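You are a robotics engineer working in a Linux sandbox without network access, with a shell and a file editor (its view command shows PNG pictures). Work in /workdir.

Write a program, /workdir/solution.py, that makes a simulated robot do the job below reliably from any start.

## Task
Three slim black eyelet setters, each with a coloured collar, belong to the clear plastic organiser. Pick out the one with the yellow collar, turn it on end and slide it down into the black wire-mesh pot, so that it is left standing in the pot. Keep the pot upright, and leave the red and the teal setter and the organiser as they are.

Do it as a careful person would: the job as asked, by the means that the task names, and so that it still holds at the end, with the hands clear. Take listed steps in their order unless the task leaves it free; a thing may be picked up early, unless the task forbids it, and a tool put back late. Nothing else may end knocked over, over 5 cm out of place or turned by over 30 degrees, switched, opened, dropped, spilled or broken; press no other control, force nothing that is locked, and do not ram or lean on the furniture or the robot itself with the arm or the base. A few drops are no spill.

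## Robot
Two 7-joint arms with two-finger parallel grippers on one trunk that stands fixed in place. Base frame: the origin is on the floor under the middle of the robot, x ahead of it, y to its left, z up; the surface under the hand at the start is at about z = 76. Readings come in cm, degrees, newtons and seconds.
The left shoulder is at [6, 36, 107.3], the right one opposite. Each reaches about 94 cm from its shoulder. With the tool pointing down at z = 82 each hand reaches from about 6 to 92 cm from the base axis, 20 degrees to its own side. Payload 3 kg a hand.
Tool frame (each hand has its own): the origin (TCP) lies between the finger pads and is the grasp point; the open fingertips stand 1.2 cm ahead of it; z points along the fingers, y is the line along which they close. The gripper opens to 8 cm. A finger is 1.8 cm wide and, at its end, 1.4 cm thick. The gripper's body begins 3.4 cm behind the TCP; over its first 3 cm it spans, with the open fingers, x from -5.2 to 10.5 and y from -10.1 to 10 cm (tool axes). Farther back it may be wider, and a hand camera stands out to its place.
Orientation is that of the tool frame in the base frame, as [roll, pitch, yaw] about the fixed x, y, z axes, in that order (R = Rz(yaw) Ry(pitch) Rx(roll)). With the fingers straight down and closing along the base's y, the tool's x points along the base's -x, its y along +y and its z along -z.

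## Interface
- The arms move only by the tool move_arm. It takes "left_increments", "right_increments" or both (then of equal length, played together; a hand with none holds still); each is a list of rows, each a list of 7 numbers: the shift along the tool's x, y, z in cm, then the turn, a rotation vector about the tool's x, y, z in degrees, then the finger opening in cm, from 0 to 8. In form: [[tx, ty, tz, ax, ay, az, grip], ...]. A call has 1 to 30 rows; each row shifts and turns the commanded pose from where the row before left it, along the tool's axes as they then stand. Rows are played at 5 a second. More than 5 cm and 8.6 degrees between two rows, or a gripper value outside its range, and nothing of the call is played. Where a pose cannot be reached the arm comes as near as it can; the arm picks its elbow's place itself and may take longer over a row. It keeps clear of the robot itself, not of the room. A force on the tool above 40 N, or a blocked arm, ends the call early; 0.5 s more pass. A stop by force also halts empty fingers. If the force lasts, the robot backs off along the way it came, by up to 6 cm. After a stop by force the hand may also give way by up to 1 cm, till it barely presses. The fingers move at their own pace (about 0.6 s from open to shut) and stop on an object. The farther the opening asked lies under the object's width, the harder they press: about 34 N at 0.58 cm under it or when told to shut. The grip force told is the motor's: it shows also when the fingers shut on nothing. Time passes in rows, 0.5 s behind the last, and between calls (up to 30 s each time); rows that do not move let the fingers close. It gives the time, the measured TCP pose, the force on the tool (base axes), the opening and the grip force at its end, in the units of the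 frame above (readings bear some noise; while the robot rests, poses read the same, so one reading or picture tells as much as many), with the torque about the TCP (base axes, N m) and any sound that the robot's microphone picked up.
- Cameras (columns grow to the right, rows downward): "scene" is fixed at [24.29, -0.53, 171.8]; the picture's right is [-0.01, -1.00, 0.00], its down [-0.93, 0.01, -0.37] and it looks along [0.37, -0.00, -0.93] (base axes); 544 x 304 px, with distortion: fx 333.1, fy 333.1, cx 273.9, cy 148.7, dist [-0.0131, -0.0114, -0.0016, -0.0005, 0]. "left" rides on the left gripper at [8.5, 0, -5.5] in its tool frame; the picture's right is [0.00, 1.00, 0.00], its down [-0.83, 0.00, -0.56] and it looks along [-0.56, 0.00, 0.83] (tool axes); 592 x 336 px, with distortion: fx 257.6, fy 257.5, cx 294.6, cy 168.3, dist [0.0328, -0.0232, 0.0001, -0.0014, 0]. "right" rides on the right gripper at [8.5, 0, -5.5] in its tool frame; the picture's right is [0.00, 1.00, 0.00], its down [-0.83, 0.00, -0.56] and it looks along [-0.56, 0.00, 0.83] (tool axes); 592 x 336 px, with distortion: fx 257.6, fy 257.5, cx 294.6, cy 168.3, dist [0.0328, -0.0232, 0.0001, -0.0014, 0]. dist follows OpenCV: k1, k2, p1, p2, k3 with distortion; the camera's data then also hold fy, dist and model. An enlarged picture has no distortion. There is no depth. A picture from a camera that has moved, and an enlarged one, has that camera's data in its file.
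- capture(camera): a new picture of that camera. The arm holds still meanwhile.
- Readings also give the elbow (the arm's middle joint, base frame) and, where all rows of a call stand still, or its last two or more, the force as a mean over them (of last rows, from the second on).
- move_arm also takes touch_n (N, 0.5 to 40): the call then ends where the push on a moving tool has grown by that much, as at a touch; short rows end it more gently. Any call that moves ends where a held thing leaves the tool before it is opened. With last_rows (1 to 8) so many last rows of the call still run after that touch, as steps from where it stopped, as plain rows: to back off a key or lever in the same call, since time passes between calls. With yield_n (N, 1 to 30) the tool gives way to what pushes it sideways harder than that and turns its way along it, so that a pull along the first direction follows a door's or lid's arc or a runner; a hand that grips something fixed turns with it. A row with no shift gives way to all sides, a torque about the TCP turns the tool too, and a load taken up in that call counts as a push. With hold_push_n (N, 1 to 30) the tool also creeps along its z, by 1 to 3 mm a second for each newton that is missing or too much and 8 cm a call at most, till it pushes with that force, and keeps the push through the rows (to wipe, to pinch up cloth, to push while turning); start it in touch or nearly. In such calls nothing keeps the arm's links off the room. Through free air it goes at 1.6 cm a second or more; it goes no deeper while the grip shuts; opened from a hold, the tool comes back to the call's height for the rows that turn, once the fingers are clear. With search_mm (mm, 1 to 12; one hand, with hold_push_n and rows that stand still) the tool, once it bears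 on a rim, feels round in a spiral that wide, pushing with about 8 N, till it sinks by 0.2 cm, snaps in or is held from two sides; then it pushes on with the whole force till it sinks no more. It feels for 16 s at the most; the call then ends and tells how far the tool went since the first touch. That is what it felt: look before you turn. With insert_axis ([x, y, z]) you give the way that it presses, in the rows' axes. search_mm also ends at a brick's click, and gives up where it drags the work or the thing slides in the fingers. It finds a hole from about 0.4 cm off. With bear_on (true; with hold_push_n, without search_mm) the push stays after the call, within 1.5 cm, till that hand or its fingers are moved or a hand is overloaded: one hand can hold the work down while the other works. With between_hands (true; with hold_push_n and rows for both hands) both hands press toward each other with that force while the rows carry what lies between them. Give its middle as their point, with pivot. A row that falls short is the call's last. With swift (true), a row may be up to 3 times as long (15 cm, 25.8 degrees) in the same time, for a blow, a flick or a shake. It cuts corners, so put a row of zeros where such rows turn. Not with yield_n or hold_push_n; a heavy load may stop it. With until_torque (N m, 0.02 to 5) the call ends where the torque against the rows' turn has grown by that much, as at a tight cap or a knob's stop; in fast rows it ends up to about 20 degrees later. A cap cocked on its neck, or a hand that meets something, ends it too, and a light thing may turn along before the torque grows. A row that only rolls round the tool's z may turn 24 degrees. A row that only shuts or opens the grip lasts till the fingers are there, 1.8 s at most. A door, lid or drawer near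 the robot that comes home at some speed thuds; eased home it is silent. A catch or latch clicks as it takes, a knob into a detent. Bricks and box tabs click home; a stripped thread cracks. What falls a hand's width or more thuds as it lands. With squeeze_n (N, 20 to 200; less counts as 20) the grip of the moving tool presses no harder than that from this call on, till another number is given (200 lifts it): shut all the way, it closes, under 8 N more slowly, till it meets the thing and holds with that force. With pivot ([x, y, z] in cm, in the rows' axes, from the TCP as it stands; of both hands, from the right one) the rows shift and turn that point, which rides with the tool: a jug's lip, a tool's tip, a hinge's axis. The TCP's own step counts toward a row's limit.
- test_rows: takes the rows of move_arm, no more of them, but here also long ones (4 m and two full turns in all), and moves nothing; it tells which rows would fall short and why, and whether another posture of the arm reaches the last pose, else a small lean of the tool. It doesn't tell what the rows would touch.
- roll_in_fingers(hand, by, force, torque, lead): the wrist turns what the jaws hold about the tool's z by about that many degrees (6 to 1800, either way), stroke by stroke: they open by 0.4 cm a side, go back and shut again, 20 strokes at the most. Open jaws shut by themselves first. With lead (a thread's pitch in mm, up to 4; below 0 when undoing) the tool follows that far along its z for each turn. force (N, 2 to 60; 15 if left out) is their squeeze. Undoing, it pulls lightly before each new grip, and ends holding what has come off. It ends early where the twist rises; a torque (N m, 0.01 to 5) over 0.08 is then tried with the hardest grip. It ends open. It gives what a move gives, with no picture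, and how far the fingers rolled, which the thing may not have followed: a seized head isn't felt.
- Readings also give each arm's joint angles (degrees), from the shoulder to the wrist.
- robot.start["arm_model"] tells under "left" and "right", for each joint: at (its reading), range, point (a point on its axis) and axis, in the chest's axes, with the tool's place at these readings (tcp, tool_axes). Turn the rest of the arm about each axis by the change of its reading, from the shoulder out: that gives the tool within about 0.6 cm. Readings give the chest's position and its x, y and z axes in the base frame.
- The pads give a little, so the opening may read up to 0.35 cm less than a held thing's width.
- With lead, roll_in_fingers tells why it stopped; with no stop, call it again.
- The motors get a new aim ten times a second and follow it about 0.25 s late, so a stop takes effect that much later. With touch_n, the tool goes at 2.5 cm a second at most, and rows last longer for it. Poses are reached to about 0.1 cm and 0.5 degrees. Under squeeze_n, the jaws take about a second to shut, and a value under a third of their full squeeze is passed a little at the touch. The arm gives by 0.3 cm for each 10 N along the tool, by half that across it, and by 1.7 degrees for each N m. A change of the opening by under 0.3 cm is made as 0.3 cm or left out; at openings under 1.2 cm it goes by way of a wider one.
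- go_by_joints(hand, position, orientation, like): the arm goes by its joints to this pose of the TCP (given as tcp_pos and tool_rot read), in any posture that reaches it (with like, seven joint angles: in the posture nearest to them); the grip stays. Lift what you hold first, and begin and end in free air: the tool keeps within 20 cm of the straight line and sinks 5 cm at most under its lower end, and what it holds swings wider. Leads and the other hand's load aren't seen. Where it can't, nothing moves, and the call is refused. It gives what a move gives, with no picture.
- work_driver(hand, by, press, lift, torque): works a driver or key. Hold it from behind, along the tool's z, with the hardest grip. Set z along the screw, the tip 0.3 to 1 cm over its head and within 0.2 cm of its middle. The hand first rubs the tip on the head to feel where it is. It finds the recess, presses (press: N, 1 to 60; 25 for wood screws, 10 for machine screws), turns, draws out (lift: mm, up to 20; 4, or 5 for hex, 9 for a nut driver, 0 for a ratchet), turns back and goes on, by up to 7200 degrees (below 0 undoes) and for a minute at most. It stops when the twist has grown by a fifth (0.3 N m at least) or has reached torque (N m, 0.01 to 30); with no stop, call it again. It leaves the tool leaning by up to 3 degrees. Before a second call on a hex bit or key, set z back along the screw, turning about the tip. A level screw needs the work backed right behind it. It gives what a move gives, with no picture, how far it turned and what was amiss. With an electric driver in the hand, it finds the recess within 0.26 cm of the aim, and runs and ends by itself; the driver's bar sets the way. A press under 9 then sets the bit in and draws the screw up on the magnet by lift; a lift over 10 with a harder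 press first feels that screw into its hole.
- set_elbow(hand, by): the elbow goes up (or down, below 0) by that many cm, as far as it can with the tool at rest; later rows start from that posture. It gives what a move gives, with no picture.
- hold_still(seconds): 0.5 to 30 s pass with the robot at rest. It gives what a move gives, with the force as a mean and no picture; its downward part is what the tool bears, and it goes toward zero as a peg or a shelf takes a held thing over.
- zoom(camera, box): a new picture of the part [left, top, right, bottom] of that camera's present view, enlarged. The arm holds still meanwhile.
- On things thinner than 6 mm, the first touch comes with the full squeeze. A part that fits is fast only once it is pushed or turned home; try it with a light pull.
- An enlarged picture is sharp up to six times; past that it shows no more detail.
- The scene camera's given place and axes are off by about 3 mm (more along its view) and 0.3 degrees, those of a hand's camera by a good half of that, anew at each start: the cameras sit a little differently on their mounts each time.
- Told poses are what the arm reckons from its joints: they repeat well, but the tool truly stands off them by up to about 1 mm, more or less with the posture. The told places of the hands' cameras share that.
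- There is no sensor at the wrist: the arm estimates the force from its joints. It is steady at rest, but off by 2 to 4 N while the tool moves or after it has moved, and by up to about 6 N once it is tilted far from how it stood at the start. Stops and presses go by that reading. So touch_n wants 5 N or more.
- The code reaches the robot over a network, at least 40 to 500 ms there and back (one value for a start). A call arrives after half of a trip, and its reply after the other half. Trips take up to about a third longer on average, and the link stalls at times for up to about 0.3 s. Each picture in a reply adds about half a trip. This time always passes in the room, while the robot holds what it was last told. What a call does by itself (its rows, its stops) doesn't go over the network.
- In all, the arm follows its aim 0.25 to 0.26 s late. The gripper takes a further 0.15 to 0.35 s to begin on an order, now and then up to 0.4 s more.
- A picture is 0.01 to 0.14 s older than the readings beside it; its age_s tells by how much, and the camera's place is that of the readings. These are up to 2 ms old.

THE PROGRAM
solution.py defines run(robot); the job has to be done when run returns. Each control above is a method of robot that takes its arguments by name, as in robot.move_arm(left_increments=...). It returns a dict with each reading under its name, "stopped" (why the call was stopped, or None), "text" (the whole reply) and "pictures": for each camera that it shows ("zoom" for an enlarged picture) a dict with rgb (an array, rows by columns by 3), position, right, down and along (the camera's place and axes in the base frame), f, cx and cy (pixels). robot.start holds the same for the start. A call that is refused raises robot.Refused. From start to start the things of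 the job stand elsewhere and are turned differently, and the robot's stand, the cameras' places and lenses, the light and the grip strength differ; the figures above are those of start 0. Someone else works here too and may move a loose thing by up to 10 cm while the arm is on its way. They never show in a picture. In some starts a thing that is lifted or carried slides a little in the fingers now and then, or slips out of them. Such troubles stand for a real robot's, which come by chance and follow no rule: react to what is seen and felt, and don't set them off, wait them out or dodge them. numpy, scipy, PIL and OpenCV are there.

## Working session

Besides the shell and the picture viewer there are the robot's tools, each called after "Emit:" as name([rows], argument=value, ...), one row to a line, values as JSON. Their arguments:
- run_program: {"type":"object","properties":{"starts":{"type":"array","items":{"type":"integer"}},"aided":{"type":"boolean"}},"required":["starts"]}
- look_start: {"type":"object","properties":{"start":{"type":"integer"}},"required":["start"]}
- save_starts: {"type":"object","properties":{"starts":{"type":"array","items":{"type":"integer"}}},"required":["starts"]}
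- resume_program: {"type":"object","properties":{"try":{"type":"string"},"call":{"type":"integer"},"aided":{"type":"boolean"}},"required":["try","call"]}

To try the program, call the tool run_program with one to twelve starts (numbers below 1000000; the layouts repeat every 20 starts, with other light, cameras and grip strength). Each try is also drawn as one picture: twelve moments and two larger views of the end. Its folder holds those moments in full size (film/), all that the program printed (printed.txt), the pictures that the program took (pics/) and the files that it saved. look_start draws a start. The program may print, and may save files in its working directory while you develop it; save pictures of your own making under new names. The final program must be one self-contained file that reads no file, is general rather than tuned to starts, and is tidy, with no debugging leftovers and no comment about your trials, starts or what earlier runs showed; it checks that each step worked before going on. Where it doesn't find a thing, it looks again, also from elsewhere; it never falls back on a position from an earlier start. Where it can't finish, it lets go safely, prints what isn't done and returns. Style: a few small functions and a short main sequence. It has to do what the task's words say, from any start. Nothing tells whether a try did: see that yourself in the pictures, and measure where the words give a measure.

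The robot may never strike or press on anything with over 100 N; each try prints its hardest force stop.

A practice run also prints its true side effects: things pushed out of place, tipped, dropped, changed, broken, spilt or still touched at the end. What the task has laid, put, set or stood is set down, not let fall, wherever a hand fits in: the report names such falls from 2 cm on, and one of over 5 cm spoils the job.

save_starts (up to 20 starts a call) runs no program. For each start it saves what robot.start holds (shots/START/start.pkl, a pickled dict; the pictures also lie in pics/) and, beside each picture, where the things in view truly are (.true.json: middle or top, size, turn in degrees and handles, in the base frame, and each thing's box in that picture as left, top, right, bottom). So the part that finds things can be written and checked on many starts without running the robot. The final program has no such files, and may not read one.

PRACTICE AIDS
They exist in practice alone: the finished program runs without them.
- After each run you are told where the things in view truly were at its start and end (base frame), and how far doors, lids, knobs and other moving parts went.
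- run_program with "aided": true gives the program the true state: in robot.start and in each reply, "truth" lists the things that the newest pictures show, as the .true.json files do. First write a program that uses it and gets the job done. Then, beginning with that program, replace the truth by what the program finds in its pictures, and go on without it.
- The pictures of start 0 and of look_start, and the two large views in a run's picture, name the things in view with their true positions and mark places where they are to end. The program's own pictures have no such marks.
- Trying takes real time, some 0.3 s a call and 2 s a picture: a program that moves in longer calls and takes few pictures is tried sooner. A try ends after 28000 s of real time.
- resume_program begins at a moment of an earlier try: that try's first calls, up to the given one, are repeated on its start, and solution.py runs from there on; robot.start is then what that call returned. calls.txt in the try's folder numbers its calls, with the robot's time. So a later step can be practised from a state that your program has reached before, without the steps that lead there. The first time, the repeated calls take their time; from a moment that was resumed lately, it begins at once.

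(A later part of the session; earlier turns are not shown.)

```bash
cd /workdir && cat part_move.py
```

```text
# ---------------------------------------------------------------- moving

class Trouble(Exception):
    """A step did not work out."""


class Pose(namedtuple("Pose", "position rotation")):
    def shifted(self, offset):
        """The pose moved along its own axes."""
        return Pose(self.position + self.rotation.apply(offset), self.rotation)

    def raised(self, height):
        return Pose(self.position + max(0, height - self.position[2]) * Z, self.rotation)


class Hand:
    """One arm with its fingers and its camera.  Both hands share the newest reading."""

    def __init__(self, robot, name, reading):
        self.robot, self.name, self.reading = robot, name, reading
        self.side = 1 if name == "left" else -1
        self.opening, self.hold = 8.0, None

    def pose(self):
        turn = Rotation.from_euler("xyz", self.reading[self.name + "_tool_rot"], degrees=True)
        return Pose(np.array(self.reading[self.name + "_tcp_pos"]), turn)

    def holds(self):
        return self.opening == 0 and 0.6 < self.reading[self.name + "_grip_width"] < 1.8

    def off(self, pose):
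        return np.linalg.norm(self.pose().position - pose.position)

    def unwound(self, pose):
        """A pose as position, lean and yaw, with the yaw counted within the wrist's range."""
        turn = pose.rotation * DOWN.inv()
        least = -np.pi - 1.4 * self.side
        yaw = least + (2 * np.arctan2(*turn.as_quat()[2:]) - least) % (2 * np.pi)
        lean = (turn * Rotation.from_rotvec(-yaw * Z)).as_rotvec()
        return np.array([*pose.position, *lean[:2], yaw])

    def rows(self, poses, step, turn):
        """Rows that lead straight from pose to pose, in steps of so many cm and radians."""
        path = self.unwound(self.pose())[None]
        for goal in map(self.unwound, poses):
            count = np.linalg.norm((goal - path[-1]).reshape(2, 3), axis=1) / [step, turn]
            path = np.vstack([path[:-1], np.linspace(path[-1], goal, int(count.max()) + 2)])
        facing = Rotation.from_rotvec(path[:, 3:] * (X + Y)) * Rotation.from_rotvec(path[:, 3:] * Z) * DOWN
        shifts = facing[:-1].inv().apply(np.diff(path[:, :3], axis=0))
        turns = np.degrees((facing[:-1].inv() * facing[1:]).as_rotvec())
        return np.column_stack([shifts, turns, np.full(len(turns), self.opening)]).tolist()

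    def reaches(self, *poses):
        reply = self.robot.test_rows(**{self.name + "_increments": self.rows(poses, 30, 0.6)})
        if "every row is in reach" not in reply["text"]: say("NOREACH", self.name, reply["text"][:200].replace("\n", " "))  # DEV
        return "every row is in reach" in reply["text"]

    def play(self, rows, **options):
        self.reading.update(self.robot.move_arm(**{self.name + "_increments": rows}, **options))

    def move(self, pose, step=4.0, turn=0.12, **options):
        """Go there in a straight line; False if the hand was stopped or fell short."""
        dev_before(self, pose, step, turn, options)  # DEV
        rows, held = self.rows([pose], step, turn), self.holds()
        for first in range(0, len(rows), 30):
            self.play(rows[first:first + 30], **options)
            note(self, "move", *pose)  # DEV
            if held and not self.holds():
                raise Trouble("the setter slipped out of the fingers")
            if self.reading["stopped"]:
                return False
        return self.off(pose) < 1

    def travel(self, *poses):
        """Go through free air by way of these poses."""
        for pose in poses:
            if not self.move(pose):
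                raise Trouble(f"the {self.name} hand was held up ({self.reading['stopped'] or 'out of reach'})")

    def rise(self, height=CLEAR_Z):
        if self.pose().position[2] < height - 1:
            self.move(self.pose().raised(height), step=2)

    def park(self):
        aside = Pose(np.array([40, 40 * self.side, CLEAR_Z + 6]), DOWN)
        if self.off(aside) > 1:
            self.rise()
            self.travel(aside)

    def set_fingers(self, opening):
        self.opening = opening
        self.play([[0] * 6 + [opening]] * 2)
        note(self, "fingers")  # DEV

    def look(self):
        reply = self.robot.capture(camera=self.name)  # DEV
        note(self, "look", reply=reply)  # DEV
        return View(reply["pictures"][self.name])  # DEV
        return View(self.robot.capture(camera=self.name)["pictures"][self.name])


def in_order(hands, y=0):
    """The loaded hand first, or else the one on this side of the table."""
    return sorted(hands, key=lambda hand: (not hand.holds(), -hand.side * (y + 5)))


def holding_pose(tip, ahead, across, hold):
    """The tool pose for a setter that is held so, has its tip here and points ahead,
    with the fingers closing along across."""
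    distance, depth, angle, aside = hold
    across = unit(across)
    frame = Rotation.from_matrix(np.column_stack([np.cross(across, ahead), across, ahead]))
    return Pose(tip - frame.apply([-depth, aside, distance]), frame * Rotation.from_rotvec(-angle * Y))


def grasp_pose(setter, grasp):
    """The tool pose and the hold for picking the setter up in one of the GRASPS."""
    distance, lean, roll, twist, flip = grasp
    axis = Rotation.from_rotvec(twist * Z).apply(setter.axis)
    hold = np.array([distance, 0.7 * flip, flip * (np.pi / 2 - 0.2 * np.arcsin(axis[2])) - lean, 0])
    across = Rotation.from_rotvec(roll * axis).apply(flip * np.cross(Z, axis))
    return holding_pose(point_on(setter, distance) - distance * axis, -axis, across, hold), hold


class Table:
    """What is known of the table: the pot, the setter as it lay in the organiser's lid, and
    the grasps that have failed on it since it was last held."""

    def __init__(self):
        self.pot, self.in_lid, self.failed = None, None, []

    def organiser_top(self, points):
        """The height of the organiser, or of its sloping lid, under these points; 0 beside it."""
        tip, uphill = point_on(self.in_lid, 0), unit(self.in_lid.axis * (X + Y))
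        behind, left = (points - tip) @ uphill, (points - tip) @ np.cross(Z, uphill)
        top = TABLE_Z + ORGANISER_HEIGHT + LID_SLOPE * np.maximum(behind - 2, 0)
        return np.where((behind > -ORGANISER_DEPTH) & (np.abs(left - 3.8) < ORGANISER_WIDTH / 2), top, 0)

    def is_clear(self, pose):
        """Whether the gripper keeps off the table, pot and organiser on its way into this pose."""
        points = np.vstack([pose.shifted(GRIPPER - back * Z).position for back in range(0, 13, 3)])
        over_pot = np.linalg.norm((points - self.pot.foot)[:, :2], axis=1) < POT_RADIUS + 0.6
        ground = np.maximum(TABLE_Z + POT_HEIGHT * over_pot, self.organiser_top(points))
        return np.all(points[:, 2] > ground + 0.3)

    def open_place(self, height):
        """A point over the bare front of the table, well away from the organiser and the pot."""
        y = max(self.pot.foot[1] + 24, 4) if self.pot.foot[1] < 3 else self.pot.foot[1] - 24
        return np.array([np.clip(self.in_lid.collar[0] - 33, 42, 50), y, TABLE_Z + height])


# ---------------------------------------------------------------- the steps

def look_at(hands, target, distance, stances):
    """Views of a point; each stance is an offset to the hand's own side and a tilt forward."""
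    hand, other = in_order(hands, target[1])
    other.park()
    hand.rise()
    hand.opening = 0 if hand.holds() else 8
    views = []
    for offset, tilt in stances:
        aimed = Pose(target + offset * hand.side * Y, Rotation.from_rotvec(-tilt * Y) * DOWN)
        hand.move(aimed.shifted(-CAMERA - distance * SIGHT).raised(CARRY_Z))
        views.append(hand.look())
    return views


def survey(hands, place):
    return look_at(hands, np.array([*place, TABLE_Z]), 43, ((8, 0), (-8, 0)))


def locate_pot(hands):
    for place in sorted(SEARCH_PLACES):
        pot = max((find_pot(view, view.position + 17 * X, 26) for view in survey(hands, place)),
                  key=lambda fit: fit.score)
        say("pot?", pot=pot)  # DEV
        if pot.score > POT_SEEN:
            return pot
    raise Trouble("no upright pot was found")


def locate_setter(hands):
    """Search the table and look closely at each likely place.  Gives the setter and its views."""
    tried = []
    for place in SEARCH_PLACES:
        views = survey(hands, place)
        for _ in range(2):
            guess = find_setter(views, tried)
            say("setter?", setter=guess)  # DEV
            if guess is None or guess.score < SETTER_GLIMPSED:
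                break
            tried.append(guess.collar)
            target = np.minimum(point_on(guess, 4), [85, np.inf, np.inf])
            tilt = np.clip((target[0] - 63) / 55, 0, 0.4)
            close = look_at(hands, target, 26, ((-7, tilt), (7, tilt), (7, tilt - 0.35)))
            setter = find_setter(close)
            say("close", setter and [float(setter_score([v], setter.collar[None], setter.axis[None], 0.2)[0]) for v in close] or [], setter=setter)  # DEV
            if setter and setter.score > SETTER_SEEN:
                return setter, close
    raise Trouble("the yellow setter was not found")


def hand_for(hands, *poses):
    """A hand that can go through these poses, with the other one out of its way, or None."""
    pair = in_order(hands, poses[-1].position[1])
    for hand, other in (pair, pair[::-1]):
        other.park()
        if hand.reaches(*poses):
            return hand
    return None


def try_grasp(hands, setter, views, grasp):
    """Look once more from just above, then take the setter.  False if that does not work."""
    pose, _ = grasp_pose(setter, grasp)
    near = pose.shifted(-8 * Z)
    hand = hand_for(hands, near.raised(CARRY_Z), near, pose)
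    if hand is None:
        return False
    hand.opening = opening = 2.6 + 3 * abs(grasp[3])
    hand.travel(near.raised(CARRY_Z), near)
    view = hand.look()
    setter = refine_setter(views + [view] * 3, setter)
    say("inspect", [float(setter_score([v], setter.collar[None], setter.axis[None], 0.2)[0]) for v in views + [view]], setter=setter)  # DEV
    if setter_score([view], setter.collar[None], setter.axis[None], 0.2)[0] < SETTER_GLIMPSED:
        raise Trouble("the setter is no longer where it was")
    pose, hand.hold = grasp_pose(setter, grasp)
    hand.move(pose.shifted(-4 * Z), step=1, touch_n=6)
    hand.move(pose, step=0.25, touch_n=5)
    if hand.off(pose) < 1:
        hand.set_fingers(0)
    if hand.holds():
        hand.rise(pose.position[2] + 5)
    else:
        hand.set_fingers(opening)
        hand.move(near, step=2)
        hand.rise(CARRY_Z)
    return hand.holds()


def pick_up(hands, table):
    """Try the plainest grasp that has room, and then ones unlike those that failed."""
    setter, views = locate_setter(hands)
    table.in_lid = table.in_lid or setter
    grasps = np.array([grasp for grasp in GRASPS if table.is_clear(grasp_pose(setter, grasp)[0])])
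    say("clear", len(grasps))  # DEV
    for _ in range(min(len(grasps), 8)):
        likeness = sum(np.exp(-np.abs(grasps - failed) @ GRASP_WEIGHTS / 0.3) for failed in table.failed)
        grasp = grasps[np.argmin(np.abs(grasps - GRASPS[0]) @ GRASP_WEIGHTS + 2 * likeness)]
        say("grasp", grasp)  # DEV
        if try_grasp(hands, setter, views, grasp):
            table.failed = []
            return
        table.failed.append(grasp)
    raise Trouble("the fingers could not get at the setter")


def carry(hand, table, goal):
    """Take the setter to a pose over the bare table.  It crosses the organiser low and crosswise,
    so that it cannot fall down into one of the long compartments."""
    here = hand.pose()
    if table.organiser_top(here.position):
        yaw = hand.unwound(here)[5]
        turn = np.clip(hand.unwound(goal)[5] - yaw, -np.pi / 2, np.pi / 2) * (abs(np.cos(yaw)) > 0.7)
        crosswise = here.rotation * Rotation.from_rotvec(-turn * Z)
        hand.move(Pose(here.position - 6 * X, crosswise).raised(TABLE_Z + 13), turn=0.4, swift=True)
        hand.travel(Pose(goal.position, crosswise).raised(CARRY_Z))
    hand.rise(CARRY_Z)
    hand.travel(goal)


def lay_down(hand, table):
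    """Put the setter on the bare table, as flat as the hold allows."""
    angle = hand.hold[2]
    ahead = unit(hand.side * Y * (1 if angle > -0.6 else -1) - max(0, 0.9 - abs(angle)) * Z)
    tip = table.open_place(0) + 6 * ahead * Y
    above, near, below = (holding_pose(tip + up * Z, ahead, hand.side * X, hand.hold) for up in (18, 3, -1))
    carry(hand, table, above)
    hand.travel(near)
    hand.move(below, step=0.25, touch_n=5)
    hand.set_fingers(3)
    hand.move(hand.pose().shifted(-4 * Z), step=2)
    hand.rise()


def hand_over(giver, taker, table):
    """Pass the setter on, so that it points out of the taker's fingers."""
    ahead = unit(giver.side * Y - Z)
    tip = table.open_place(20) + 6 * ahead
    carry(giver, table, holding_pose(tip, ahead, np.cross(ahead, Z), giver.hold))
    pose = holding_pose(tip, ahead, np.cross(X, ahead), END_HOLD)
    taker.opening, views = 4.4, []
    for offset in ([4, -6.4 * giver.side, -4], [8, -2 * giver.side, -6]):
        taker.travel(pose.shifted(offset))
        views.append(taker.look())
    setter, giver.hold = fit_held(views, giver.pose(), giver.hold)
    say("held", giver.hold, setter=setter)  # DEV
    pose = holding_pose(point_on(setter, 0), -setter.axis, np.cross(setter.axis, X), END_HOLD)
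    if giver.holds() and taker.move(pose.shifted(-4 * Z)) and taker.move(pose, step=0.5, touch_n=6):
        taker.set_fingers(0)
    if taker.holds():
        taker.hold = END_HOLD
        giver.set_fingers(4)
        giver.travel(giver.pose().shifted(-14 * Z))
    else:
        taker.set_fingers(4.4)
        taker.move(pose.shifted(-8 * Z))
        taker.park()


def standing_pose(hand, foot, height):
    """The tool pose that has the setter's tip this high over the pot's floor, and the setter
    leaning a little, so that it settles against the far rim."""
    return holding_pose(foot + 0.5 * X + (POT_FLOOR + height) * Z, -unit(Z + 0.1 * X), Y, hand.hold)


def stand_in_pot(hand, pot):
    hand.travel(Pose(hand.pose().position + 2 * Z, DOWN))
    for _ in range(4):
        hand.travel(standing_pose(hand, pot.foot, POT_HEIGHT + 3))
        view = hand.look()
        setter, hand.hold = fit_held([view], hand.pose(), END_HOLD)
        say("held", hand.hold, setter=setter)  # DEV
        pot = find_pot(view, pot.foot, 13)
        say("over", pot=pot)  # DEV
        if pot.score < POT_SEEN:
            raise Trouble("the pot is no longer where it was")
        if hand.off(standing_pose(hand, pot.foot, POT_HEIGHT + 3)) < 0.9:
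            break
    else:
        raise Trouble("the setter could not be brought over the pot")
    free = hand.move(standing_pose(hand, pot.foot, 2), step=0.5, touch_n=6)
    around = find_pot(hand.look(), pot.foot, 13)
    say("around", pot=around)  # DEV
    if not free or np.linalg.norm(around.foot - pot.foot) > 1.2:
        raise Trouble("the setter did not go into the pot")
    if hand.move(standing_pose(hand, pot.foot, -2), step=0.2, touch_n=5):
        raise Trouble("the pot's floor was not felt")
    hand.set_fingers(2.6)
    hand.rise()


def stands_in(hands, pot):
    """Whether the pot is seen upright, with the yellow collar down on its floor."""
    views = look_at(hands, pot.foot, 32, ((-4, -0.3), (0, -0.3), (4, -0.3)))
    pot = find_pot(views[1], pot.foot, 13)
    inside = [spot for spot in yellow_spots(views, 8)
              if np.linalg.norm((spot - pot.foot)[:2]) < POT_RADIUS and spot[2] < TABLE_Z + 5]
    say("verify", [s - pot.foot for s in inside], [[float(v.sample(v.yellow, s[None])[0]) for v in views] for s in inside], pot=pot)  # DEV
    return pot.score > POT_SEEN and any(sum(v.sample(v.yellow, s[None]) > 0.2 for v in views) > 1 for s in inside)


def move_setter(hands, table):
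    """Take the job on from wherever it stands.  A setter that is held awkwardly is laid
    down, to be picked up afresh."""
    if not any(hand.holds() for hand in hands):
        pick_up(hands, table)
    hand, other = in_order(hands)
    if hand.hold[0] < 6 and hand.hold[2] > 1.2:
        hand_over(hand, other, table)
    hand, _ = in_order(hands)
    if not hand.holds():
        raise Trouble("the setter slipped out of the fingers")
    if abs(hand.hold[2]) < 0.6:
        stand_in_pot(hand, table.pot)
    else:
        lay_down(hand, table)


def withdraw(hands, table):
    """Leave both hands empty, open and clear of the table."""
    for hand in in_order(hands):
        with suppress(Trouble, hand.robot.Refused):
            if hand.holds():
                lay_down(hand, table)
            hand.park()


def run(robot):
    reading = dict(robot.start)
    hands = Hand(robot, "left", reading), Hand(robot, "right", reading)
    note(hands[0], "look", reply=robot.start)  # DEV
    table, done = Table(), False
    for _ in range(ROUNDS):
        try:
            table.pot = locate_pot(hands)
            done = not any(hand.holds() for hand in hands) and stands_in(hands, table.pot)
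            if done:
                break
            move_setter(hands, table)
        except (Trouble, robot.Refused) as trouble:
            print("Looking afresh:", trouble)
            say("TROUBLE", str(trouble))  # DEV
    withdraw(hands, table)
    print("Done." if done else "Not done: the yellow setter was not seen standing in the pot.")
```

```bash
cd /workdir && cat part_dev.py plans.py build.sh brief.py sheet.py dev.py; ls runs | tail -20
```

```text
# DEV-BEGIN
import pickle
TRUTH, LOG, OUT = {}, [], []
def _truth(r):
    T = r.get('truth', []); T = T['things'] if isinstance(T, dict) else T
    s = ''
    for t in T:
        TRUTH[t['name']] = t
        if t['name'] in ('yellow eyelet setter', 'tool pot'): s += f" {t['name'][:4]}{t['centre']} {t['yaw']}/{t['tilt']}"
        if t['name'] == 'bead organiser': s += f" org {t['centre'][:2]}{t['yaw']}"
    return s
def note(hand, tag, position=None, rotation=None, reply=None):
    r = reply or hand.reading; p, R = hand.pose(); s = f"{hand.reading['time_s']:5.1f} {hand.name[0]} {tag} {np.round(p,1).tolist()}"
    if position is not None: s += f" err {np.linalg.norm(p-position):.2f} {np.degrees((R.inv()*rotation).magnitude()):.1f}"
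    s += f" w {hand.reading[hand.name+'_grip_width']}" + _truth(r)
    if tag != 'look' and r.get('stopped'): s += ' STOP ' + r['stopped'][:150]
    if tag != 'look' and 'sound' in r.get('text', ''): s += ' SOUND ' + r['text'][r['text'].index('sound'):][:80].replace('\n', ' ')
    if tag == 'look': LOG.append(dict(n=len(OUT), cam=hand.name, T=dict(TRUTH), pics=r['pictures'], pose=(p, R), hold=hand.hold))
    OUT.append(s)
def say(tag, *values, setter=None, pot=None):
    s = f"      {tag} " + ' '.join(str(np.round(v, 2).tolist()) if not isinstance(v, str) else v for v in values)
    if setter:
        s += f" mid {np.round(point_on(setter,4.65),1).tolist()} ax {np.round(setter.axis,2).tolist()} score {setter.score:.2f}"
        if 'yellow eyelet setter' in TRUTH:
            e = point_on(setter, 4.65) - TRUTH['yellow eyelet setter']['centre']; a = e @ setter.axis
            s += f" ERR ax {a:.2f} lat {np.linalg.norm(e-a*setter.axis):.2f}"
    if pot:
        s += f" pot {np.round(pot.foot[:2],1).tolist()} score {pot.score:.2f}"
        if 'tool pot' in TRUTH: s += f" ERR {np.linalg.norm(pot.foot[:2]-TRUTH['tool pot']['centre'][:2]):.2f}"
    OUT.append(s)
FORCE = []
def dev_before(hand, pose, step, turn, options):
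    """FORCE entries: (function name, minimum move length, fraction or cm before the end)"""
    import inspect
    if FORCE and hand.holds():
        where = [f.function for f in inspect.stack()]
        name, least, k = FORCE[0]
        if name in where and hand.off(pose) >= least:
            FORCE.pop(0)
            k = k if k <= 1 else 1 - k / hand.off(pose)
            rows = hand.rows([pose], step, turn); n = len(rows)
            i = max(0, int(round(k * n)) - 1)
            rows = rows[:i] + [r[:6] + [2.2] for r in (rows[i:] + [[0] * 7] * 3)[:3]] + [[0] * 7]
            hand.play(rows[:30], **options); hand.play([[0] * 7] * 2)
            note(hand, 'FORCED'); raise Trouble('forced drop')
_run = run
def run(robot):
    global ROUNDS
    ROUNDS = 6
    SCENARIO(robot)
    try: _run(robot)
    finally:
        open('log.txt', 'w').write('\n'.join(OUT) + '\n'); pickle.dump(LOG, open('log.pkl', 'wb'))
def SCENARIO(robot):
    key = [round(float(v), 1) for v in robot.start['left_tcp_pos'][:2]]
    FORCE[:] = PLAN(key)
    OUT.append(f'      plan {FORCE}')
KEYS = [[54.84, 25.88], [50.7, 15.68], [60.3, 29.94], [54.45, 17.78], [53.69, 9.39], [56.53, 22.89], [57.61, 28.36], [55.47, 19.19], [58.35, 17.4], [60.61, 17.66], [51.82, 14.75], [56.55, 22.24], [64.92, 22.89], [63.08, 18.98], [65.81, 10.69], [54.44, 34.57], [59.08, 15.76], [51.96, 19.58], [63.29, 24.92], [64.6, 13.43]]
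def PLAN(key):
    d = np.linalg.norm(np.array(KEYS) - key, axis=1)
    return list(PLANS.get(int(d.argmin()), [])) if d.min() < 0.15 else []
PLANS = {
 0: [('carry', 5, 0.0)],
 2: [('carry', 5, 0.75)],
 5: [('carry', 14, 0.15)],
 6: [('carry', 14, 0.45)],
 7: [('stand_in_pot', 14, 6)],
 8: [('stand_in_pot', 14, 11)],
 12: [('carry', 14, 0.6)],
}
#!/bin/sh
if [ "$1" = final ]; then cat part_see.py part_move.py | grep -v '# DEV' > solution.py; else cat part_see.py part_move.py part_dev.py plans.py > solution.py; fi
python -c "import solution" && wc -l solution.py
import sys,glob,re
for d in sorted(glob.glob(f'runs/{sys.argv[1]}_start*'),key=lambda d:int(d.split('start')[1])):
    L=open(d+'/log.txt').read().splitlines()
    print('==',d, [l[:5] for l in L if l[4].isdigit()][-1], re.findall(r'yell.*?/\d+ tool.*?/\d+',' '.join(L[-4:]))[-1:])
    for l in L:
        if 'TROUBLE' in l or 'UNWIND' in l or 'FORCED' in l or ('STOP' in l and 'changed by' not in l) or 'SOUND' in l or (len(sys.argv)>2 and re.search(sys.argv[2],l)): print('  ',re.sub(r'tool\[.*?/\d+|lid \S+|stopped in ','',l.strip())[:140])
import cv2,glob,numpy as np,sys,os
d=sys.argv[1]; a=int(sys.argv[2]) if len(sys.argv)>2 else 0; b=int(sys.argv[3]) if len(sys.argv)>3 else 999
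fs=sorted(f for f in glob.glob(d+'/pics/*.png') if not os.path.basename(f).startswith('000'))
print(len(fs)); fs=fs[a:b]
ims=[]
for f in fs:
    im=cv2.resize(cv2.imread(f),(592,336)); cv2.putText(im,os.path.basename(f),(5,15),0,.5,(0,255,0),1); ims.append(im)
while len(ims)%3: ims.append(ims[0]*0)
cv2.imwrite('/workdir/v/a.png',np.vstack([np.hstack(ims[i:i+3]) for i in range(0,len(ims),3)]))
import json,cv2,numpy as np,glob,pickle
def load(f):
    d=json.load(open(f.replace('.png','.json'))); d={k:(np.array(v) if isinstance(v,list) else v) for k,v in d.items()}
    d['rgb']=cv2.imread(f)[...,::-1].copy(); return d
def proj(p,P):
    d=np.asarray(P)-p['position']; z=d@p['along']; x=d@p['right']/z; y=d@p['down']/z
    if 'dist' in p:
        k1,k2,p1,p2,k3=p['dist']; r=x*x+y*y; g=1+k1*r+k2*r*r
        x,y=x*g+2*p1*x*y+p2*(r+2*x*x),y*g+p1*(r+2*y*y)+2*p2*x*y
    return np.stack([p['cx']+p['f']*x,p['cy']+p.get('fy',p['f'])*y],-1)
def unit(v): return np.asarray(v,float)/np.linalg.norm(v)
U0=unit([.837,.008,.548])
def start_truth(i):
    T={}
    for c in ['scene','left','right']:
        for t in json.load(open(f'shots/{i}/pics/000_{c}.true.json'))['things']: T[t['name']]=t
    return np.array(T['yellow eyelet setter']['centre'])-4.65*U0,np.array(T['tool pot']['centre'])
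def start(i): return pickle.load(open(f'shots/{i}/start.pkl','rb'))
def draw(p,f,S,size=160,k=2):
    c=proj(p,S.point_on(f,5.5)); im=cv2.getRectSubPix(p['rgb'][...,::-1].copy(),(size,int(size*1.3)),tuple(map(float,c))); im=cv2.resize(im,None,fx=k,fy=k,interpolation=cv2.INTER_CUBIC)
    a=unit(np.cross(f.axis,[.3,.5,.8])); b=np.cross(f.axis,a); t=np.linspace(0,6.28,30)[:,None]
    for s0,s1,r in (S.COLLAR,S.GRIP):
        P=np.vstack([S.point_on(f,s)+r*(np.cos(t)*a+np.sin(t)*b) for s in(s0,s1)])
        q=(proj(p,P)-c+[size/2,int(size*1.3)/2])*k-.5
        if np.abs(q).max()<5000: cv2.polylines(im,[np.round(cv2.convexHull(q.astype(np.float32))).astype(np.int32)],True,(0,255,0),1)
    return im
def truth(e,S):
    T=e['T']; c=np.array(T['yellow eyelet setter']['centre']); g=T.get('yellow setter grip')
    ax=unit(g['axis']) if g else U0
    if g and np.linalg.norm(np.array(g['centre'])-c-4.5*ax)>0.5: return None
    return S.Setter(c-(4.65-S.COLLAR_AT)*ax,ax,0)
008_start5
008_start6
009_start0
009_start11
009_start12
009_start2
009_start5
009_start6
009_start7
009_start8
010_start0
011_start0
012_start0
012_start12
012_start14
012_start2
012_start5
012_start6
012_start7
012_start8
```

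```bash
cd /workdir && cut -c1-170 runs/012_start5/log.txt | sed -E 's/tool\[[^]]*\] [-0-9]+\/[0-9]+//; s/org .*//' | grep -v ' move ' | head -90
```

```text
      plan [('carry', 14, 0.15)]
  0.0 l look [56.5, 22.9, 115.2] w 8.0 yell[81.5, 11.2, 84.0] -90.0/57 tool[52.8, -1.1, 80.9] 13.0/0 
  4.5 r look [35.4, -18.0, 106.1] w 8.0 yell[81.5, 11.2, 84.0] -90.0/57 tool[52.8, -1.1, 80.9] 13.0/0
  7.0 r look [35.4, -1.8, 106.2] w 8.0 yell[81.5, 11.2, 84.0] -90.0/57 tool[52.8, -1.1, 80.9] 13.0/0
      pot?  pot [52.7, -1.4] score 0.93 ERR 0.28
 15.3 l look [49.9, -5.4, 99.0] w 8.0 yell[81.5, 11.2, 84.0] -90.0/57 tool[52.8, -1.1, 80.9] 13.0/0 
 17.3 l look [49.9, -1.4, 98.8] w 8.0 yell[81.5, 11.2, 84.0] -90.0/57 tool[52.8, -1.1, 80.9] 13.0/0 
 19.1 l look [49.9, 2.6, 98.9] w 8.0 yell[81.5, 11.2, 84.0] -90.0/57 tool[52.8, -1.1, 80.9] 13.0/0 
      verify [] [] pot [52.6, -1.1] score 0.77 ERR 0.23
 22.9 l look [57.4, 14.0, 106.2] w 8.0 yell[81.5, 11.2, 84.0] -90.0/57 tool[52.8, -1.1, 80.9] 13.0/0 
 25.4 l look [57.4, -2.1, 106.2] w 8.0 yell[81.5, 11.2, 84.0] -90.0/57 tool[52.8, -1.1, 80.9] 13.0/0 
      setter?  mid [81.6, 11.2, 83.6] ax [0.85, 0.03, 0.53] score 0.56 ERR ax -0.16 lat 0.36
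 30.0 l look [70.1, 4.1, 96.4] w 8.0 yell[81.5, 11.2, 84.0] -90.0/57 tool[52.8, -1.1, 80.9] 13.0/0 
 32.4 l look [70.0, 18.1, 96.6] w 8.0 yell[81.5, 11.2, 84.0] -90.0/57 tool[52.8, -1.1, 80.9] 13.0/0 
 34.6 l look [75.4, 18.2, 99.5] w 8.0 yell[81.5, 11.2, 84.0] -90.0/57 tool[52.8, -1.1, 80.9] 13.0/0 
      close [0.65, 0.69, 0.43] mid [81.7, 11.2, 83.6] ax [0.85, 0.02, 0.52] score 0.59 ERR ax -0.02 lat 0.43
      clear 167
      grasp [5.0, 0.0, 0.0, 0.0, 1.0]
 42.8 l look [78.2, 11.1, 91.6] w 2.62 yell[81.5, 11.2, 84.0] -90.0/57 tool[52.8, -1.1, 80.9] 13.0/0 
      inspect [0.63, 0.67, 0.38, 0.7] mid [81.8, 11.2, 83.6] ax [0.85, 0.02, 0.53] score 0.63 ERR ax 0.07 lat 0.49
 53.3 l fingers [81.6, 11.1, 84.6] w 0.93 yell[81.5, 11.1, 84.0] -90.0/57 tool[52.8, -1.1, 80.9] 13.0/0 
 60.7 l FORCED [65.8, 15.4, 91.4] w 0.0 yell[72.5, 12.9, 81.7] -179.0/88 tool[52.8, -1.1, 80.9] 13.0/0 
      TROUBLE forced drop
 68.5 r look [35.4, -18.0, 106.2] w 8.0 yell[72.5, 12.9, 81.7] -179.0/88 tool[52.8, -1.1, 80.9] 13.0/0
 71.1 r look [35.3, -1.9, 106.2] w 8.0 yell[72.5, 12.9, 81.7] -179.0/88 tool[52.8, -1.1, 80.9] 13.0/0
      pot?  pot [52.7, -1.3] score 0.92 ERR 0.25
 79.3 l look [49.9, -5.2, 98.7] w 8.0 yell[72.5, 12.9, 81.7] -179.0/88 tool[52.8, -1.1, 80.9] 13.0/0 
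 81.1 l look [50.0, -1.4, 98.8] w 8.0 yell[72.5, 12.9, 81.7] -179.0/88 tool[52.8, -1.1, 80.9] 13.0/0 
 83.2 l look [49.9, 2.8, 98.9] w 8.0 yell[72.5, 12.9, 81.7] -179.0/88 tool[52.8, -1.1, 80.9] 13.0/0 
      verify [] [] pot [52.6, -1.1] score 0.77 ERR 0.21
 87.6 l look [57.4, 13.8, 106.1] w 8.0 yell[72.5, 12.9, 81.7] -179.0/88 tool[52.8, -1.1, 80.9] 13.0/0 
 90.8 l look [57.5, -1.8, 106.3] w 8.0 yell[72.5, 12.9, 81.7] -179.0/88 tool[52.8, -1.1, 80.9] 13.0/0 
      setter?  mid [71.9, 13.3, 82.9] ax [-0.21, -0.83, 0.51] score 0.26 ERR ax 0.40 lat 1.39
 94.8 l look [63.5, 6.9, 97.5] w 8.0 yell[72.5, 12.9, 81.7] -179.0/88 tool[52.8, -1.1, 80.9] 13.0/0 
 97.2 l look [63.3, 21.0, 97.4] w 8.0 yell[72.5, 12.9, 81.7] -179.0/88 tool[52.8, -1.1, 80.9] 13.0/0 
100.3 l look [69.0, 20.7, 99.5] w 8.0 yell[72.5, 12.9, 81.7] -179.0/88 tool[52.8, -1.1, 80.9] 13.0/0 
      close [0.38, 0.39, 0.38] mid [73.3, 13.5, 80.1] ax [0.34, -0.77, -0.54] score 0.38 ERR ax 0.73 lat 1.76
      clear 35
      grasp [1.5, -0.3, 0.0, 0.0, 1.0]
108.4 l look [72.9, 14.4, 90.2] w 2.56 yell[72.5, 12.9, 81.7] -179.0/88 tool[52.8, -1.1, 80.9] 13.0/0 
      inspect [0.32, 0.42, 0.36, 0.46] mid [73.4, 13.2, 80.0] ax [0.29, -0.84, -0.46] score 0.42 ERR ax 0.74 lat 1.77
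119.2 l fingers [72.6, 15.6, 82.1] w 1.31 yell[73.3, 13.2, 81.8] -156.0/86 tool[52.8, -1.1, 80.9] 13.0/0 
132.7 r look [42.2, 11.6, 98.1] w 4.42 yell[46.2, 25.3, 95.6] -122.0/13 tool[52.8, -1.1, 80.9] 13.0/0 
134.8 r look [38.4, 13.4, 102.5] w 4.42 yell[46.2, 25.3, 95.6] -122.0/13 tool[52.8, -1.1, 80.9] 13.0/0 
      held [1.84, 1.0, 2.09, 0.06] mid [46.3, 23.5, 94.2] ax [0.0, -0.79, 0.61] score 0.89 ERR ax 0.62 lat 2.21
142.3 r fingers [46.2, 18.4, 98.2] w 0.0 yell[46.2, 25.3, 95.6] -122.0/13 tool[52.8, -1.1, 80.9] 13.0/0 
144.0 r fingers [46.2, 18.4, 98.2] w 4.38 yell[46.2, 25.3, 95.6] -122.0/13 tool[52.8, -1.1, 80.9] 13.0/0 
159.1 l fingers [46.2, 26.8, 77.9] w 3.01 yell[46.1, 24.4, 76.7] 179.0/90 tool[52.8, -1.1, 80.9] 13.0/0 
170.0 r look [35.3, -18.0, 106.2] w 7.97 yell[46.1, 24.4, 76.7] 179.0/90 tool[52.8, -1.1, 80.9] 13.0/0
172.6 r look [35.5, -2.0, 106.3] w 7.97 yell[46.1, 24.4, 76.7] 179.0/90 tool[52.8, -1.1, 80.9] 13.0/0
      pot?  pot [52.6, -1.3] score 0.91 ERR 0.29
180.1 l look [49.7, -5.4, 99.0] w 8.0 yell[46.1, 24.4, 76.7] 179.0/90 tool[52.8, -1.1, 80.9] 13.0/0 
182.1 l look [49.9, -1.4, 98.9] w 8.0 yell[46.1, 24.4, 76.7] 179.0/90 tool[52.8, -1.1, 80.9] 13.0/0 
184.1 l look [49.9, 2.7, 98.9] w 8.0 yell[46.1, 24.4, 76.7] 179.0/90 tool[52.8, -1.1, 80.9] 13.0/0 
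      verify [] [] pot [52.6, -1.1] score 0.75 ERR 0.20
187.8 l look [57.4, 14.0, 106.2] w 8.0 yell[46.1, 24.4, 76.7] 179.0/90 tool[52.8, -1.1, 80.9] 13.0/0 
190.2 l look [57.5, -2.0, 106.2] w 8.0 yell[46.1, 24.4, 76.7] 179.0/90 tool[52.8, -1.1, 80.9] 13.0/0 
      setter?  mid [68.5, 26.6, 77.7] ax [-0.44, -0.54, 0.71] score 0.18 ERR ax -10.45 lat 19.98
197.6 r look [35.3, -18.0, 106.2] w 7.97 yell[46.1, 24.4, 76.7] 179.0/90 tool[52.8, -1.1, 80.9] 13.0/0
200.0 r look [35.4, -2.0, 106.2] w 7.97 yell[46.1, 24.4, 76.7] 179.0/90 tool[52.8, -1.1, 80.9] 13.0/0
      setter?  mid [46.1, 24.6, 76.7] ax [-0.0, -1.0, 0.0] score 0.44 ERR ax -0.24 lat 0.04
207.2 l look [39.8, 18.2, 95.0] w 8.0 yell[46.1, 24.4, 76.7] 179.0/90 tool[52.8, -1.1, 80.9] 13.0/0 
209.5 l look [40.0, 32.4, 94.9] w 8.0 yell[46.1, 24.4, 76.7] 179.0/90 tool[52.8, -1.1, 80.9] 13.0/0 
211.7 l look [45.9, 32.2, 95.0] w 8.0 yell[46.1, 24.4, 76.7] 179.0/90 tool[52.8, -1.1, 80.9] 13.0/0 
      close [0.78, 0.72, 0.65] mid [46.0, 24.4, 76.7] ax [-0.02, -1.0, 0.0] score 0.72 ERR ax 0.03 lat 0.14
      clear 480
      grasp [5.0, 0.0, 0.0, 0.0, 1.0]
220.0 l look [46.0, 23.9, 85.4] w 2.62 yell[46.1, 24.4, 76.7] 179.0/90 tool[52.8, -1.1, 80.9] 13.0/0 
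      inspect [0.76, 0.68, 0.64, 0.55] mid [46.0, 24.4, 76.7] ax [-0.02, -1.0, 0.0] score 0.62 ERR ax 0.03 lat 0.10
230.4 l fingers [46.0, 24.0, 77.4] w 0.0 yell[40.7, 23.4, 76.7] 57.0/90 tool[52.8, -1.1, 80.9] 13.0/0 
232.1 l fingers [46.0, 24.0, 77.4] w 2.59 yell[40.7, 23.4, 76.7] 57.0/90 tool[52.8, -1.1, 80.9] 13.0/0 
      grasp [1.5, 0.0, 0.0, 0.0, 1.0]
240.0 l look [45.9, 27.5, 85.4] w 2.59 yell[40.7, 23.4, 76.7] 57.0/90 tool[52.8, -1.1, 80.9] 13.0/0 
      inspect [0.78, 0.72, 0.65, 0.0] mid [46.0, 24.4, 76.7] ax [-0.02, -1.0, 0.0] score 0.36 ERR ax -1.05 lat 5.25
      TROUBLE the setter is no longer where it was
250.6 r look [35.3, -18.0, 106.1] w 7.97 yell[40.7, 23.4, 76.7] 57.0/90 tool[52.8, -1.1, 80.9] 13.0/0
253.5 r look [35.5, -2.0, 106.3] w 7.97 yell[40.7, 23.4, 76.7] 57.0/90 tool[52.8, -1.1, 80.9] 13.0/0
      pot?  pot [52.7, -1.4] score 0.91 ERR 0.29
261.5 l look [49.8, -5.3, 98.8] w 8.0 yell[40.7, 23.4, 76.7] 57.0/90 tool[52.8, -1.1, 80.9] 13.0/0 
263.3 l look [49.9, -1.4, 98.9] w 8.0 yell[40.7, 23.4, 76.7] 57.0/90 tool[52.8, -1.1, 80.9] 13.0/0 
265.2 l look [49.9, 2.6, 98.9] w 8.0 yell[40.7, 23.4, 76.7] 57.0/90 tool[52.8, -1.1, 80.9] 13.0/0 
      verify [] [] pot [52.6, -1.1] score 0.77 ERR 0.16
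269.2 l look [57.5, 14.0, 106.2] w 8.0 yell[40.7, 23.4, 76.7] 57.0/90 tool[52.8, -1.1, 80.9] 13.0/0 
271.6 l look [57.4, -2.0, 106.2] w 8.0 yell[40.7, 23.4, 76.7] 57.0/90 tool[52.8, -1.1, 80.9] 13.0/0 
      setter?  mid [69.0, 27.1, 76.6] ax [-0.47, -0.47, 0.75] score 0.20 ERR ax -15.06 lat 24.27
279.2 r look [35.4, -18.0, 106.1] w 7.97 yell[40.7, 23.4, 76.7] 57.0/90 tool[52.8, -1.1, 80.9] 13.0/0
281.9 r look [35.4, -1.9, 106.3] w 7.97 yell[40.7, 23.4, 76.7] 57.0/90 tool[52.8, -1.1, 80.9] 13.0/0
      setter?  mid [35.2, 19.3, 84.6] ax [0.13, 0.68, -0.72] score 0.24 ERR ax -9.19 lat 4.94
288.4 l look [36.3, 28.0, 106.1] w 8.0 yell[40.7, 23.4, 76.7] 57.0/90 tool[52.8, -1.1, 80.9] 13.0/0
290.8 l look [36.4, 12.0, 106.2] w 8.0 yell[40.7, 23.4, 76.7] 57.0/90 tool[52.8, -1.1, 80.9] 13.0/0 
```

```bash
cd /workdir && cut -c1-170 runs/012_start7/log.txt | sed -E 's/org .*//' | grep -v ' move ' | sed -n '22,80p'
```

```text
 53.2 r look [42.2, 0.9, 98.1] w 4.4 yell[46.0, 13.1, 95.0] -180.0/44 tool[49.5, -12.0, 80.9] 61.0/0 
 54.5 r look [38.1, 2.6, 102.5] w 4.4 yell[46.0, 13.0, 95.0] -180.0/44 tool[49.5, -12.0, 80.9] 61.0/0 
      held [4.66, 0.63, 1.44, -0.23] mid [45.9, 12.7, 95.3] ax [0.0, -0.69, 0.72] score 2.30 ERR ax 0.39 lat 0.15
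 60.4 r fingers [45.8, 8.2, 100.1] w 1.29 yell[46.0, 13.0, 95.0] -180.0/43 tool[49.5, -12.0, 80.9] 61.0/0 
 61.9 l fingers [46.1, 13.2, 95.8] w 4.01 yell[46.0, 13.0, 95.0] -180.0/43 tool[49.5, -12.0, 80.9] 61.0/0 
 69.4 r FORCED [50.9, -12.0, 100.3] w 0.0 yell[57.2, -10.0, 76.7] 50.0/90 tool[49.5, -12.0, 80.9] 61.0/0 
      TROUBLE forced drop
 75.5 r look [35.5, -17.9, 106.3] w 7.97 yell[57.2, -10.0, 76.7] 50.0/90 tool[49.5, -12.0, 80.9] 61.0/0
 77.3 r look [35.3, -1.9, 106.1] w 7.97 yell[57.2, -10.0, 76.7] 50.0/90 tool[49.5, -12.0, 80.9] 61.0/0
      pot?  pot [49.1, -12.2] score 0.71 ERR 0.43
 80.6 r look [46.3, -8.2, 99.0] w 7.97 yell[57.2, -10.0, 76.7] 50.0/90 tool[49.5, -12.0, 80.9] 61.0/0 
 82.4 r look [46.4, -12.2, 98.8] w 7.97 yell[57.2, -10.0, 76.7] 50.0/90 tool[49.5, -12.0, 80.9] 61.0/0 
 83.7 r look [46.3, -16.2, 99.0] w 7.97 yell[57.2, -10.0, 76.7] 50.0/90 tool[49.5, -12.0, 80.9] 61.0/0 
      verify [] [] pot [49.2, -12.1] score 0.52 ERR 0.36
 89.5 l look [57.4, 14.0, 106.3] w 8.01 yell[57.2, -10.0, 76.7] 50.0/90 tool[49.5, -12.0, 80.9] 61.0/0 
 91.2 l look [57.3, -2.0, 106.3] w 8.01 yell[57.2, -10.0, 76.7] 50.0/90 tool[49.5, -12.0, 80.9] 61.0/0 
      setter?  mid [57.2, -9.8, 76.7] ax [0.79, -0.62, 0.0] score 0.35 ERR ax -0.10 lat 0.15
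 99.8 r look [50.7, -2.6, 95.0] w 7.97 yell[57.2, -10.0, 76.7] 50.0/90 tool[49.5, -12.0, 80.9] 61.0/0 
101.6 r look [50.6, -16.5, 95.0] w 7.97 yell[57.2, -10.0, 76.7] 50.0/90 tool[49.5, -12.0, 80.9] 61.0/0 
103.3 r look [56.6, -16.4, 95.0] w 7.97 yell[57.2, -10.0, 76.7] 50.0/90 tool[49.5, -12.0, 80.9] 61.0/0 
      close [0.37, 0.38, 0.31] mid [57.2, -10.1, 76.7] ax [0.76, -0.66, 0.0] score 0.35 ERR ax 0.07 lat 0.04
      setter?  mid [67.9, 16.3, 79.4] ax [-0.51, -0.43, 0.75] score 0.26 ERR ax -14.64 lat 24.49
115.2 l look [60.6, 9.6, 94.9] w 8.01 yell[57.2, -10.0, 76.7] 50.0/90 tool[49.5, -12.0, 80.9] 61.0/0 
116.9 l look [60.8, 23.6, 95.0] w 8.01 yell[57.2, -10.0, 76.7] 50.0/90 tool[49.5, -12.0, 80.9] 61.0/0
118.5 l look [66.4, 23.5, 96.0] w 8.01 yell[57.2, -10.0, 76.7] 50.0/90 tool[49.5, -12.0, 80.9] 61.0/0
      close [0.05, 0.29, 0.17] mid [66.8, 18.1, 80.1] ax [-0.63, 0.22, 0.75] score 0.17 ERR ax 2.77 lat 29.81
127.3 r look [35.3, -18.0, 106.1] w 7.97 yell[57.2, -10.0, 76.7] 50.0/90 tool[49.5, -12.0, 80.9] 61.0/0
129.2 r look [35.5, -1.9, 106.2] w 7.97 yell[57.2, -10.0, 76.7] 50.0/90 tool[49.5, -12.0, 80.9] 61.0/0
      setter?  mid [62.2, 14.3, 81.3] ax [-0.74, -0.44, 0.5] score 0.24 ERR ax -12.17 lat 22.05
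135.7 l look [36.2, 28.1, 106.2] w 8.01 yell[57.2, -10.0, 76.7] 50.0/90 tool[49.5, -12.0, 80.9] 61.0/0
137.6 l look [36.4, 11.9, 106.1] w 8.01 yell[57.2, -10.0, 76.7] 50.0/90 tool[49.5, -12.0, 80.9] 61.0/0
      setter?  mid [61.4, 15.8, 82.1] ax [-0.8, 0.19, 0.56] score 0.23 ERR ax 4.67 lat 26.25
143.2 r look [57.5, -28.0, 106.1] w 7.97 yell[57.2, -10.0, 76.7] 50.0/90 tool[49.5, -12.0, 80.9] 61.0/0
144.8 r look [57.4, -12.0, 106.1] w 7.97 yell[57.2, -10.0, 76.7] 50.0/90 tool[49.5, -12.0, 80.9] 61.0/0 
      setter?  mid [62.7, 10.1, 86.3] ax [0.47, 0.55, -0.69] score 0.18 ERR ax 6.90 lat 21.90
148.9 r look [43.4, -42.0, 106.2] w 7.97 yell[57.2, -10.0, 76.7] 50.0/90 tool[49.5, -12.0, 80.9] 61.0/0
150.8 r look [43.5, -26.0, 106.1] w 7.97 yell[57.2, -10.0, 76.7] 50.0/90 tool[49.5, -12.0, 80.9] 61.0/0
      setter?  mid [72.1, -35.9, 90.7] ax [-0.76, 0.58, 0.28] score 0.17 ERR ax -22.47 lat 24.18
156.3 l look [57.3, 38.1, 106.3] w 8.01 yell[57.2, -10.0, 76.7] 50.0/90 tool[49.5, -12.0, 80.9] 61.0/0
158.2 l look [57.5, 21.9, 106.1] w 8.01 yell[57.2, -10.0, 76.7] 50.0/90 tool[49.5, -12.0, 80.9] 61.0/0
      setter?  mid [65.9, 18.1, 82.8] ax [-0.53, 0.13, 0.84] score 0.25 ERR ax 3.96 lat 29.74
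161.6 l look [59.3, 11.0, 98.0] w 8.01 yell[57.2, -10.0, 76.7] 50.0/90 tool[49.5, -12.0, 80.9] 61.0/0 
164.0 l look [59.4, 24.9, 97.9] w 8.01 yell[57.2, -10.0, 76.7] 50.0/90 tool[49.5, -12.0, 80.9] 61.0/0
165.5 l look [65.1, 24.9, 99.3] w 8.01 yell[57.2, -10.0, 76.7] 50.0/90 tool[49.5, -12.0, 80.9] 61.0/0
      close [0.06, 0.2, 0.32] mid [68.0, 18.0, 80.3] ax [-0.35, 0.25, 0.9] score 0.19 ERR ax 6.48 lat 29.55
      setter?  mid [53.8, 2.0, 89.3] ax [0.11, 0.58, 0.81] score 0.19 ERR ax 16.72 lat 5.82
      TROUBLE the yellow setter was not found
173.8 r look [35.5, -18.0, 106.2] w 7.97 yell[57.2, -10.0, 76.7] 50.0/90 tool[49.5, -12.0, 80.9] 61.0/0
175.7 r look [35.4, -2.0, 106.3] w 7.97 yell[57.2, -10.0, 76.7] 50.0/90 tool[49.5, -12.0, 80.9] 61.0/0
      pot?  pot [49.2, -12.2] score 0.66 ERR 0.36
178.1 r look [46.4, -8.2, 98.8] w 7.97 yell[57.2, -10.0, 76.7] 50.0/90 tool[49.5, -12.0, 80.9] 61.0/0 
179.3 r look [46.4, -12.2, 98.9] w 7.97 yell[57.2, -10.0, 76.7] 50.0/90 tool[49.5, -12.0, 80.9] 61.0/0 
181.1 r look [46.4, -16.0, 99.0] w 7.97 yell[57.2, -10.0, 76.7] 50.0/90 tool[49.5, -12.0, 80.9] 61.0/0 
      verify [] [] pot [49.1, -12.1] score 0.52 ERR 0.39
189.0 l look [57.4, 14.2, 106.3] w 8.01 yell[57.2, -10.0, 76.7] 50.0/90 tool[49.5, -12.0, 80.9] 61.0/0 
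191.1 l look [57.3, -2.0, 106.2] w 8.01 yell[57.2, -10.0, 76.7] 50.0/90 tool[49.5, -12.0, 80.9] 61.0/0 
      setter?  mid [57.2, -9.9, 76.7] ax [0.8, -0.61, 0.0] score 0.34 ERR ax -0.09 lat 0.10
200.4 r look [50.7, -2.7, 95.2] w 7.97 yell[57.2, -10.0, 76.7] 50.0/90 tool[49.5, -12.0, 80.9] 61.0/0 
202.9 r look [50.6, -16.3, 95.0] w 7.97 yell[57.2, -10.0, 76.7] 50.0/90 tool[49.5, -12.0, 80.9] 61.0/0 
```

```bash
cd /workdir && ls runs/012_start7/pics | grep png | head -40 | tr '\n' ' '; python sheet.py runs/012_start7 13 25
```

```text
000_left.png 000_right.png 000_scene.png 003_right.png 006_right.png 008_right.png 010_right.png 013_right.png 018_left.png 020_left.png 023_left.png 025_left.png 027_left.png 032_left.png 044_right.png 047_right.png 061_right.png 063_right.png 066_right.png 068_right.png 070_right.png 075_left.png 077_left.png 081_right.png 084_right.png 086_right.png 091_left.png 094_left.png 096_left.png 101_right.png 103_right.png 107_left.png 109_left.png 113_right.png 115_right.png 118_right.png 120_right.png 123_left.png 126_left.png 128_left.png 131
```

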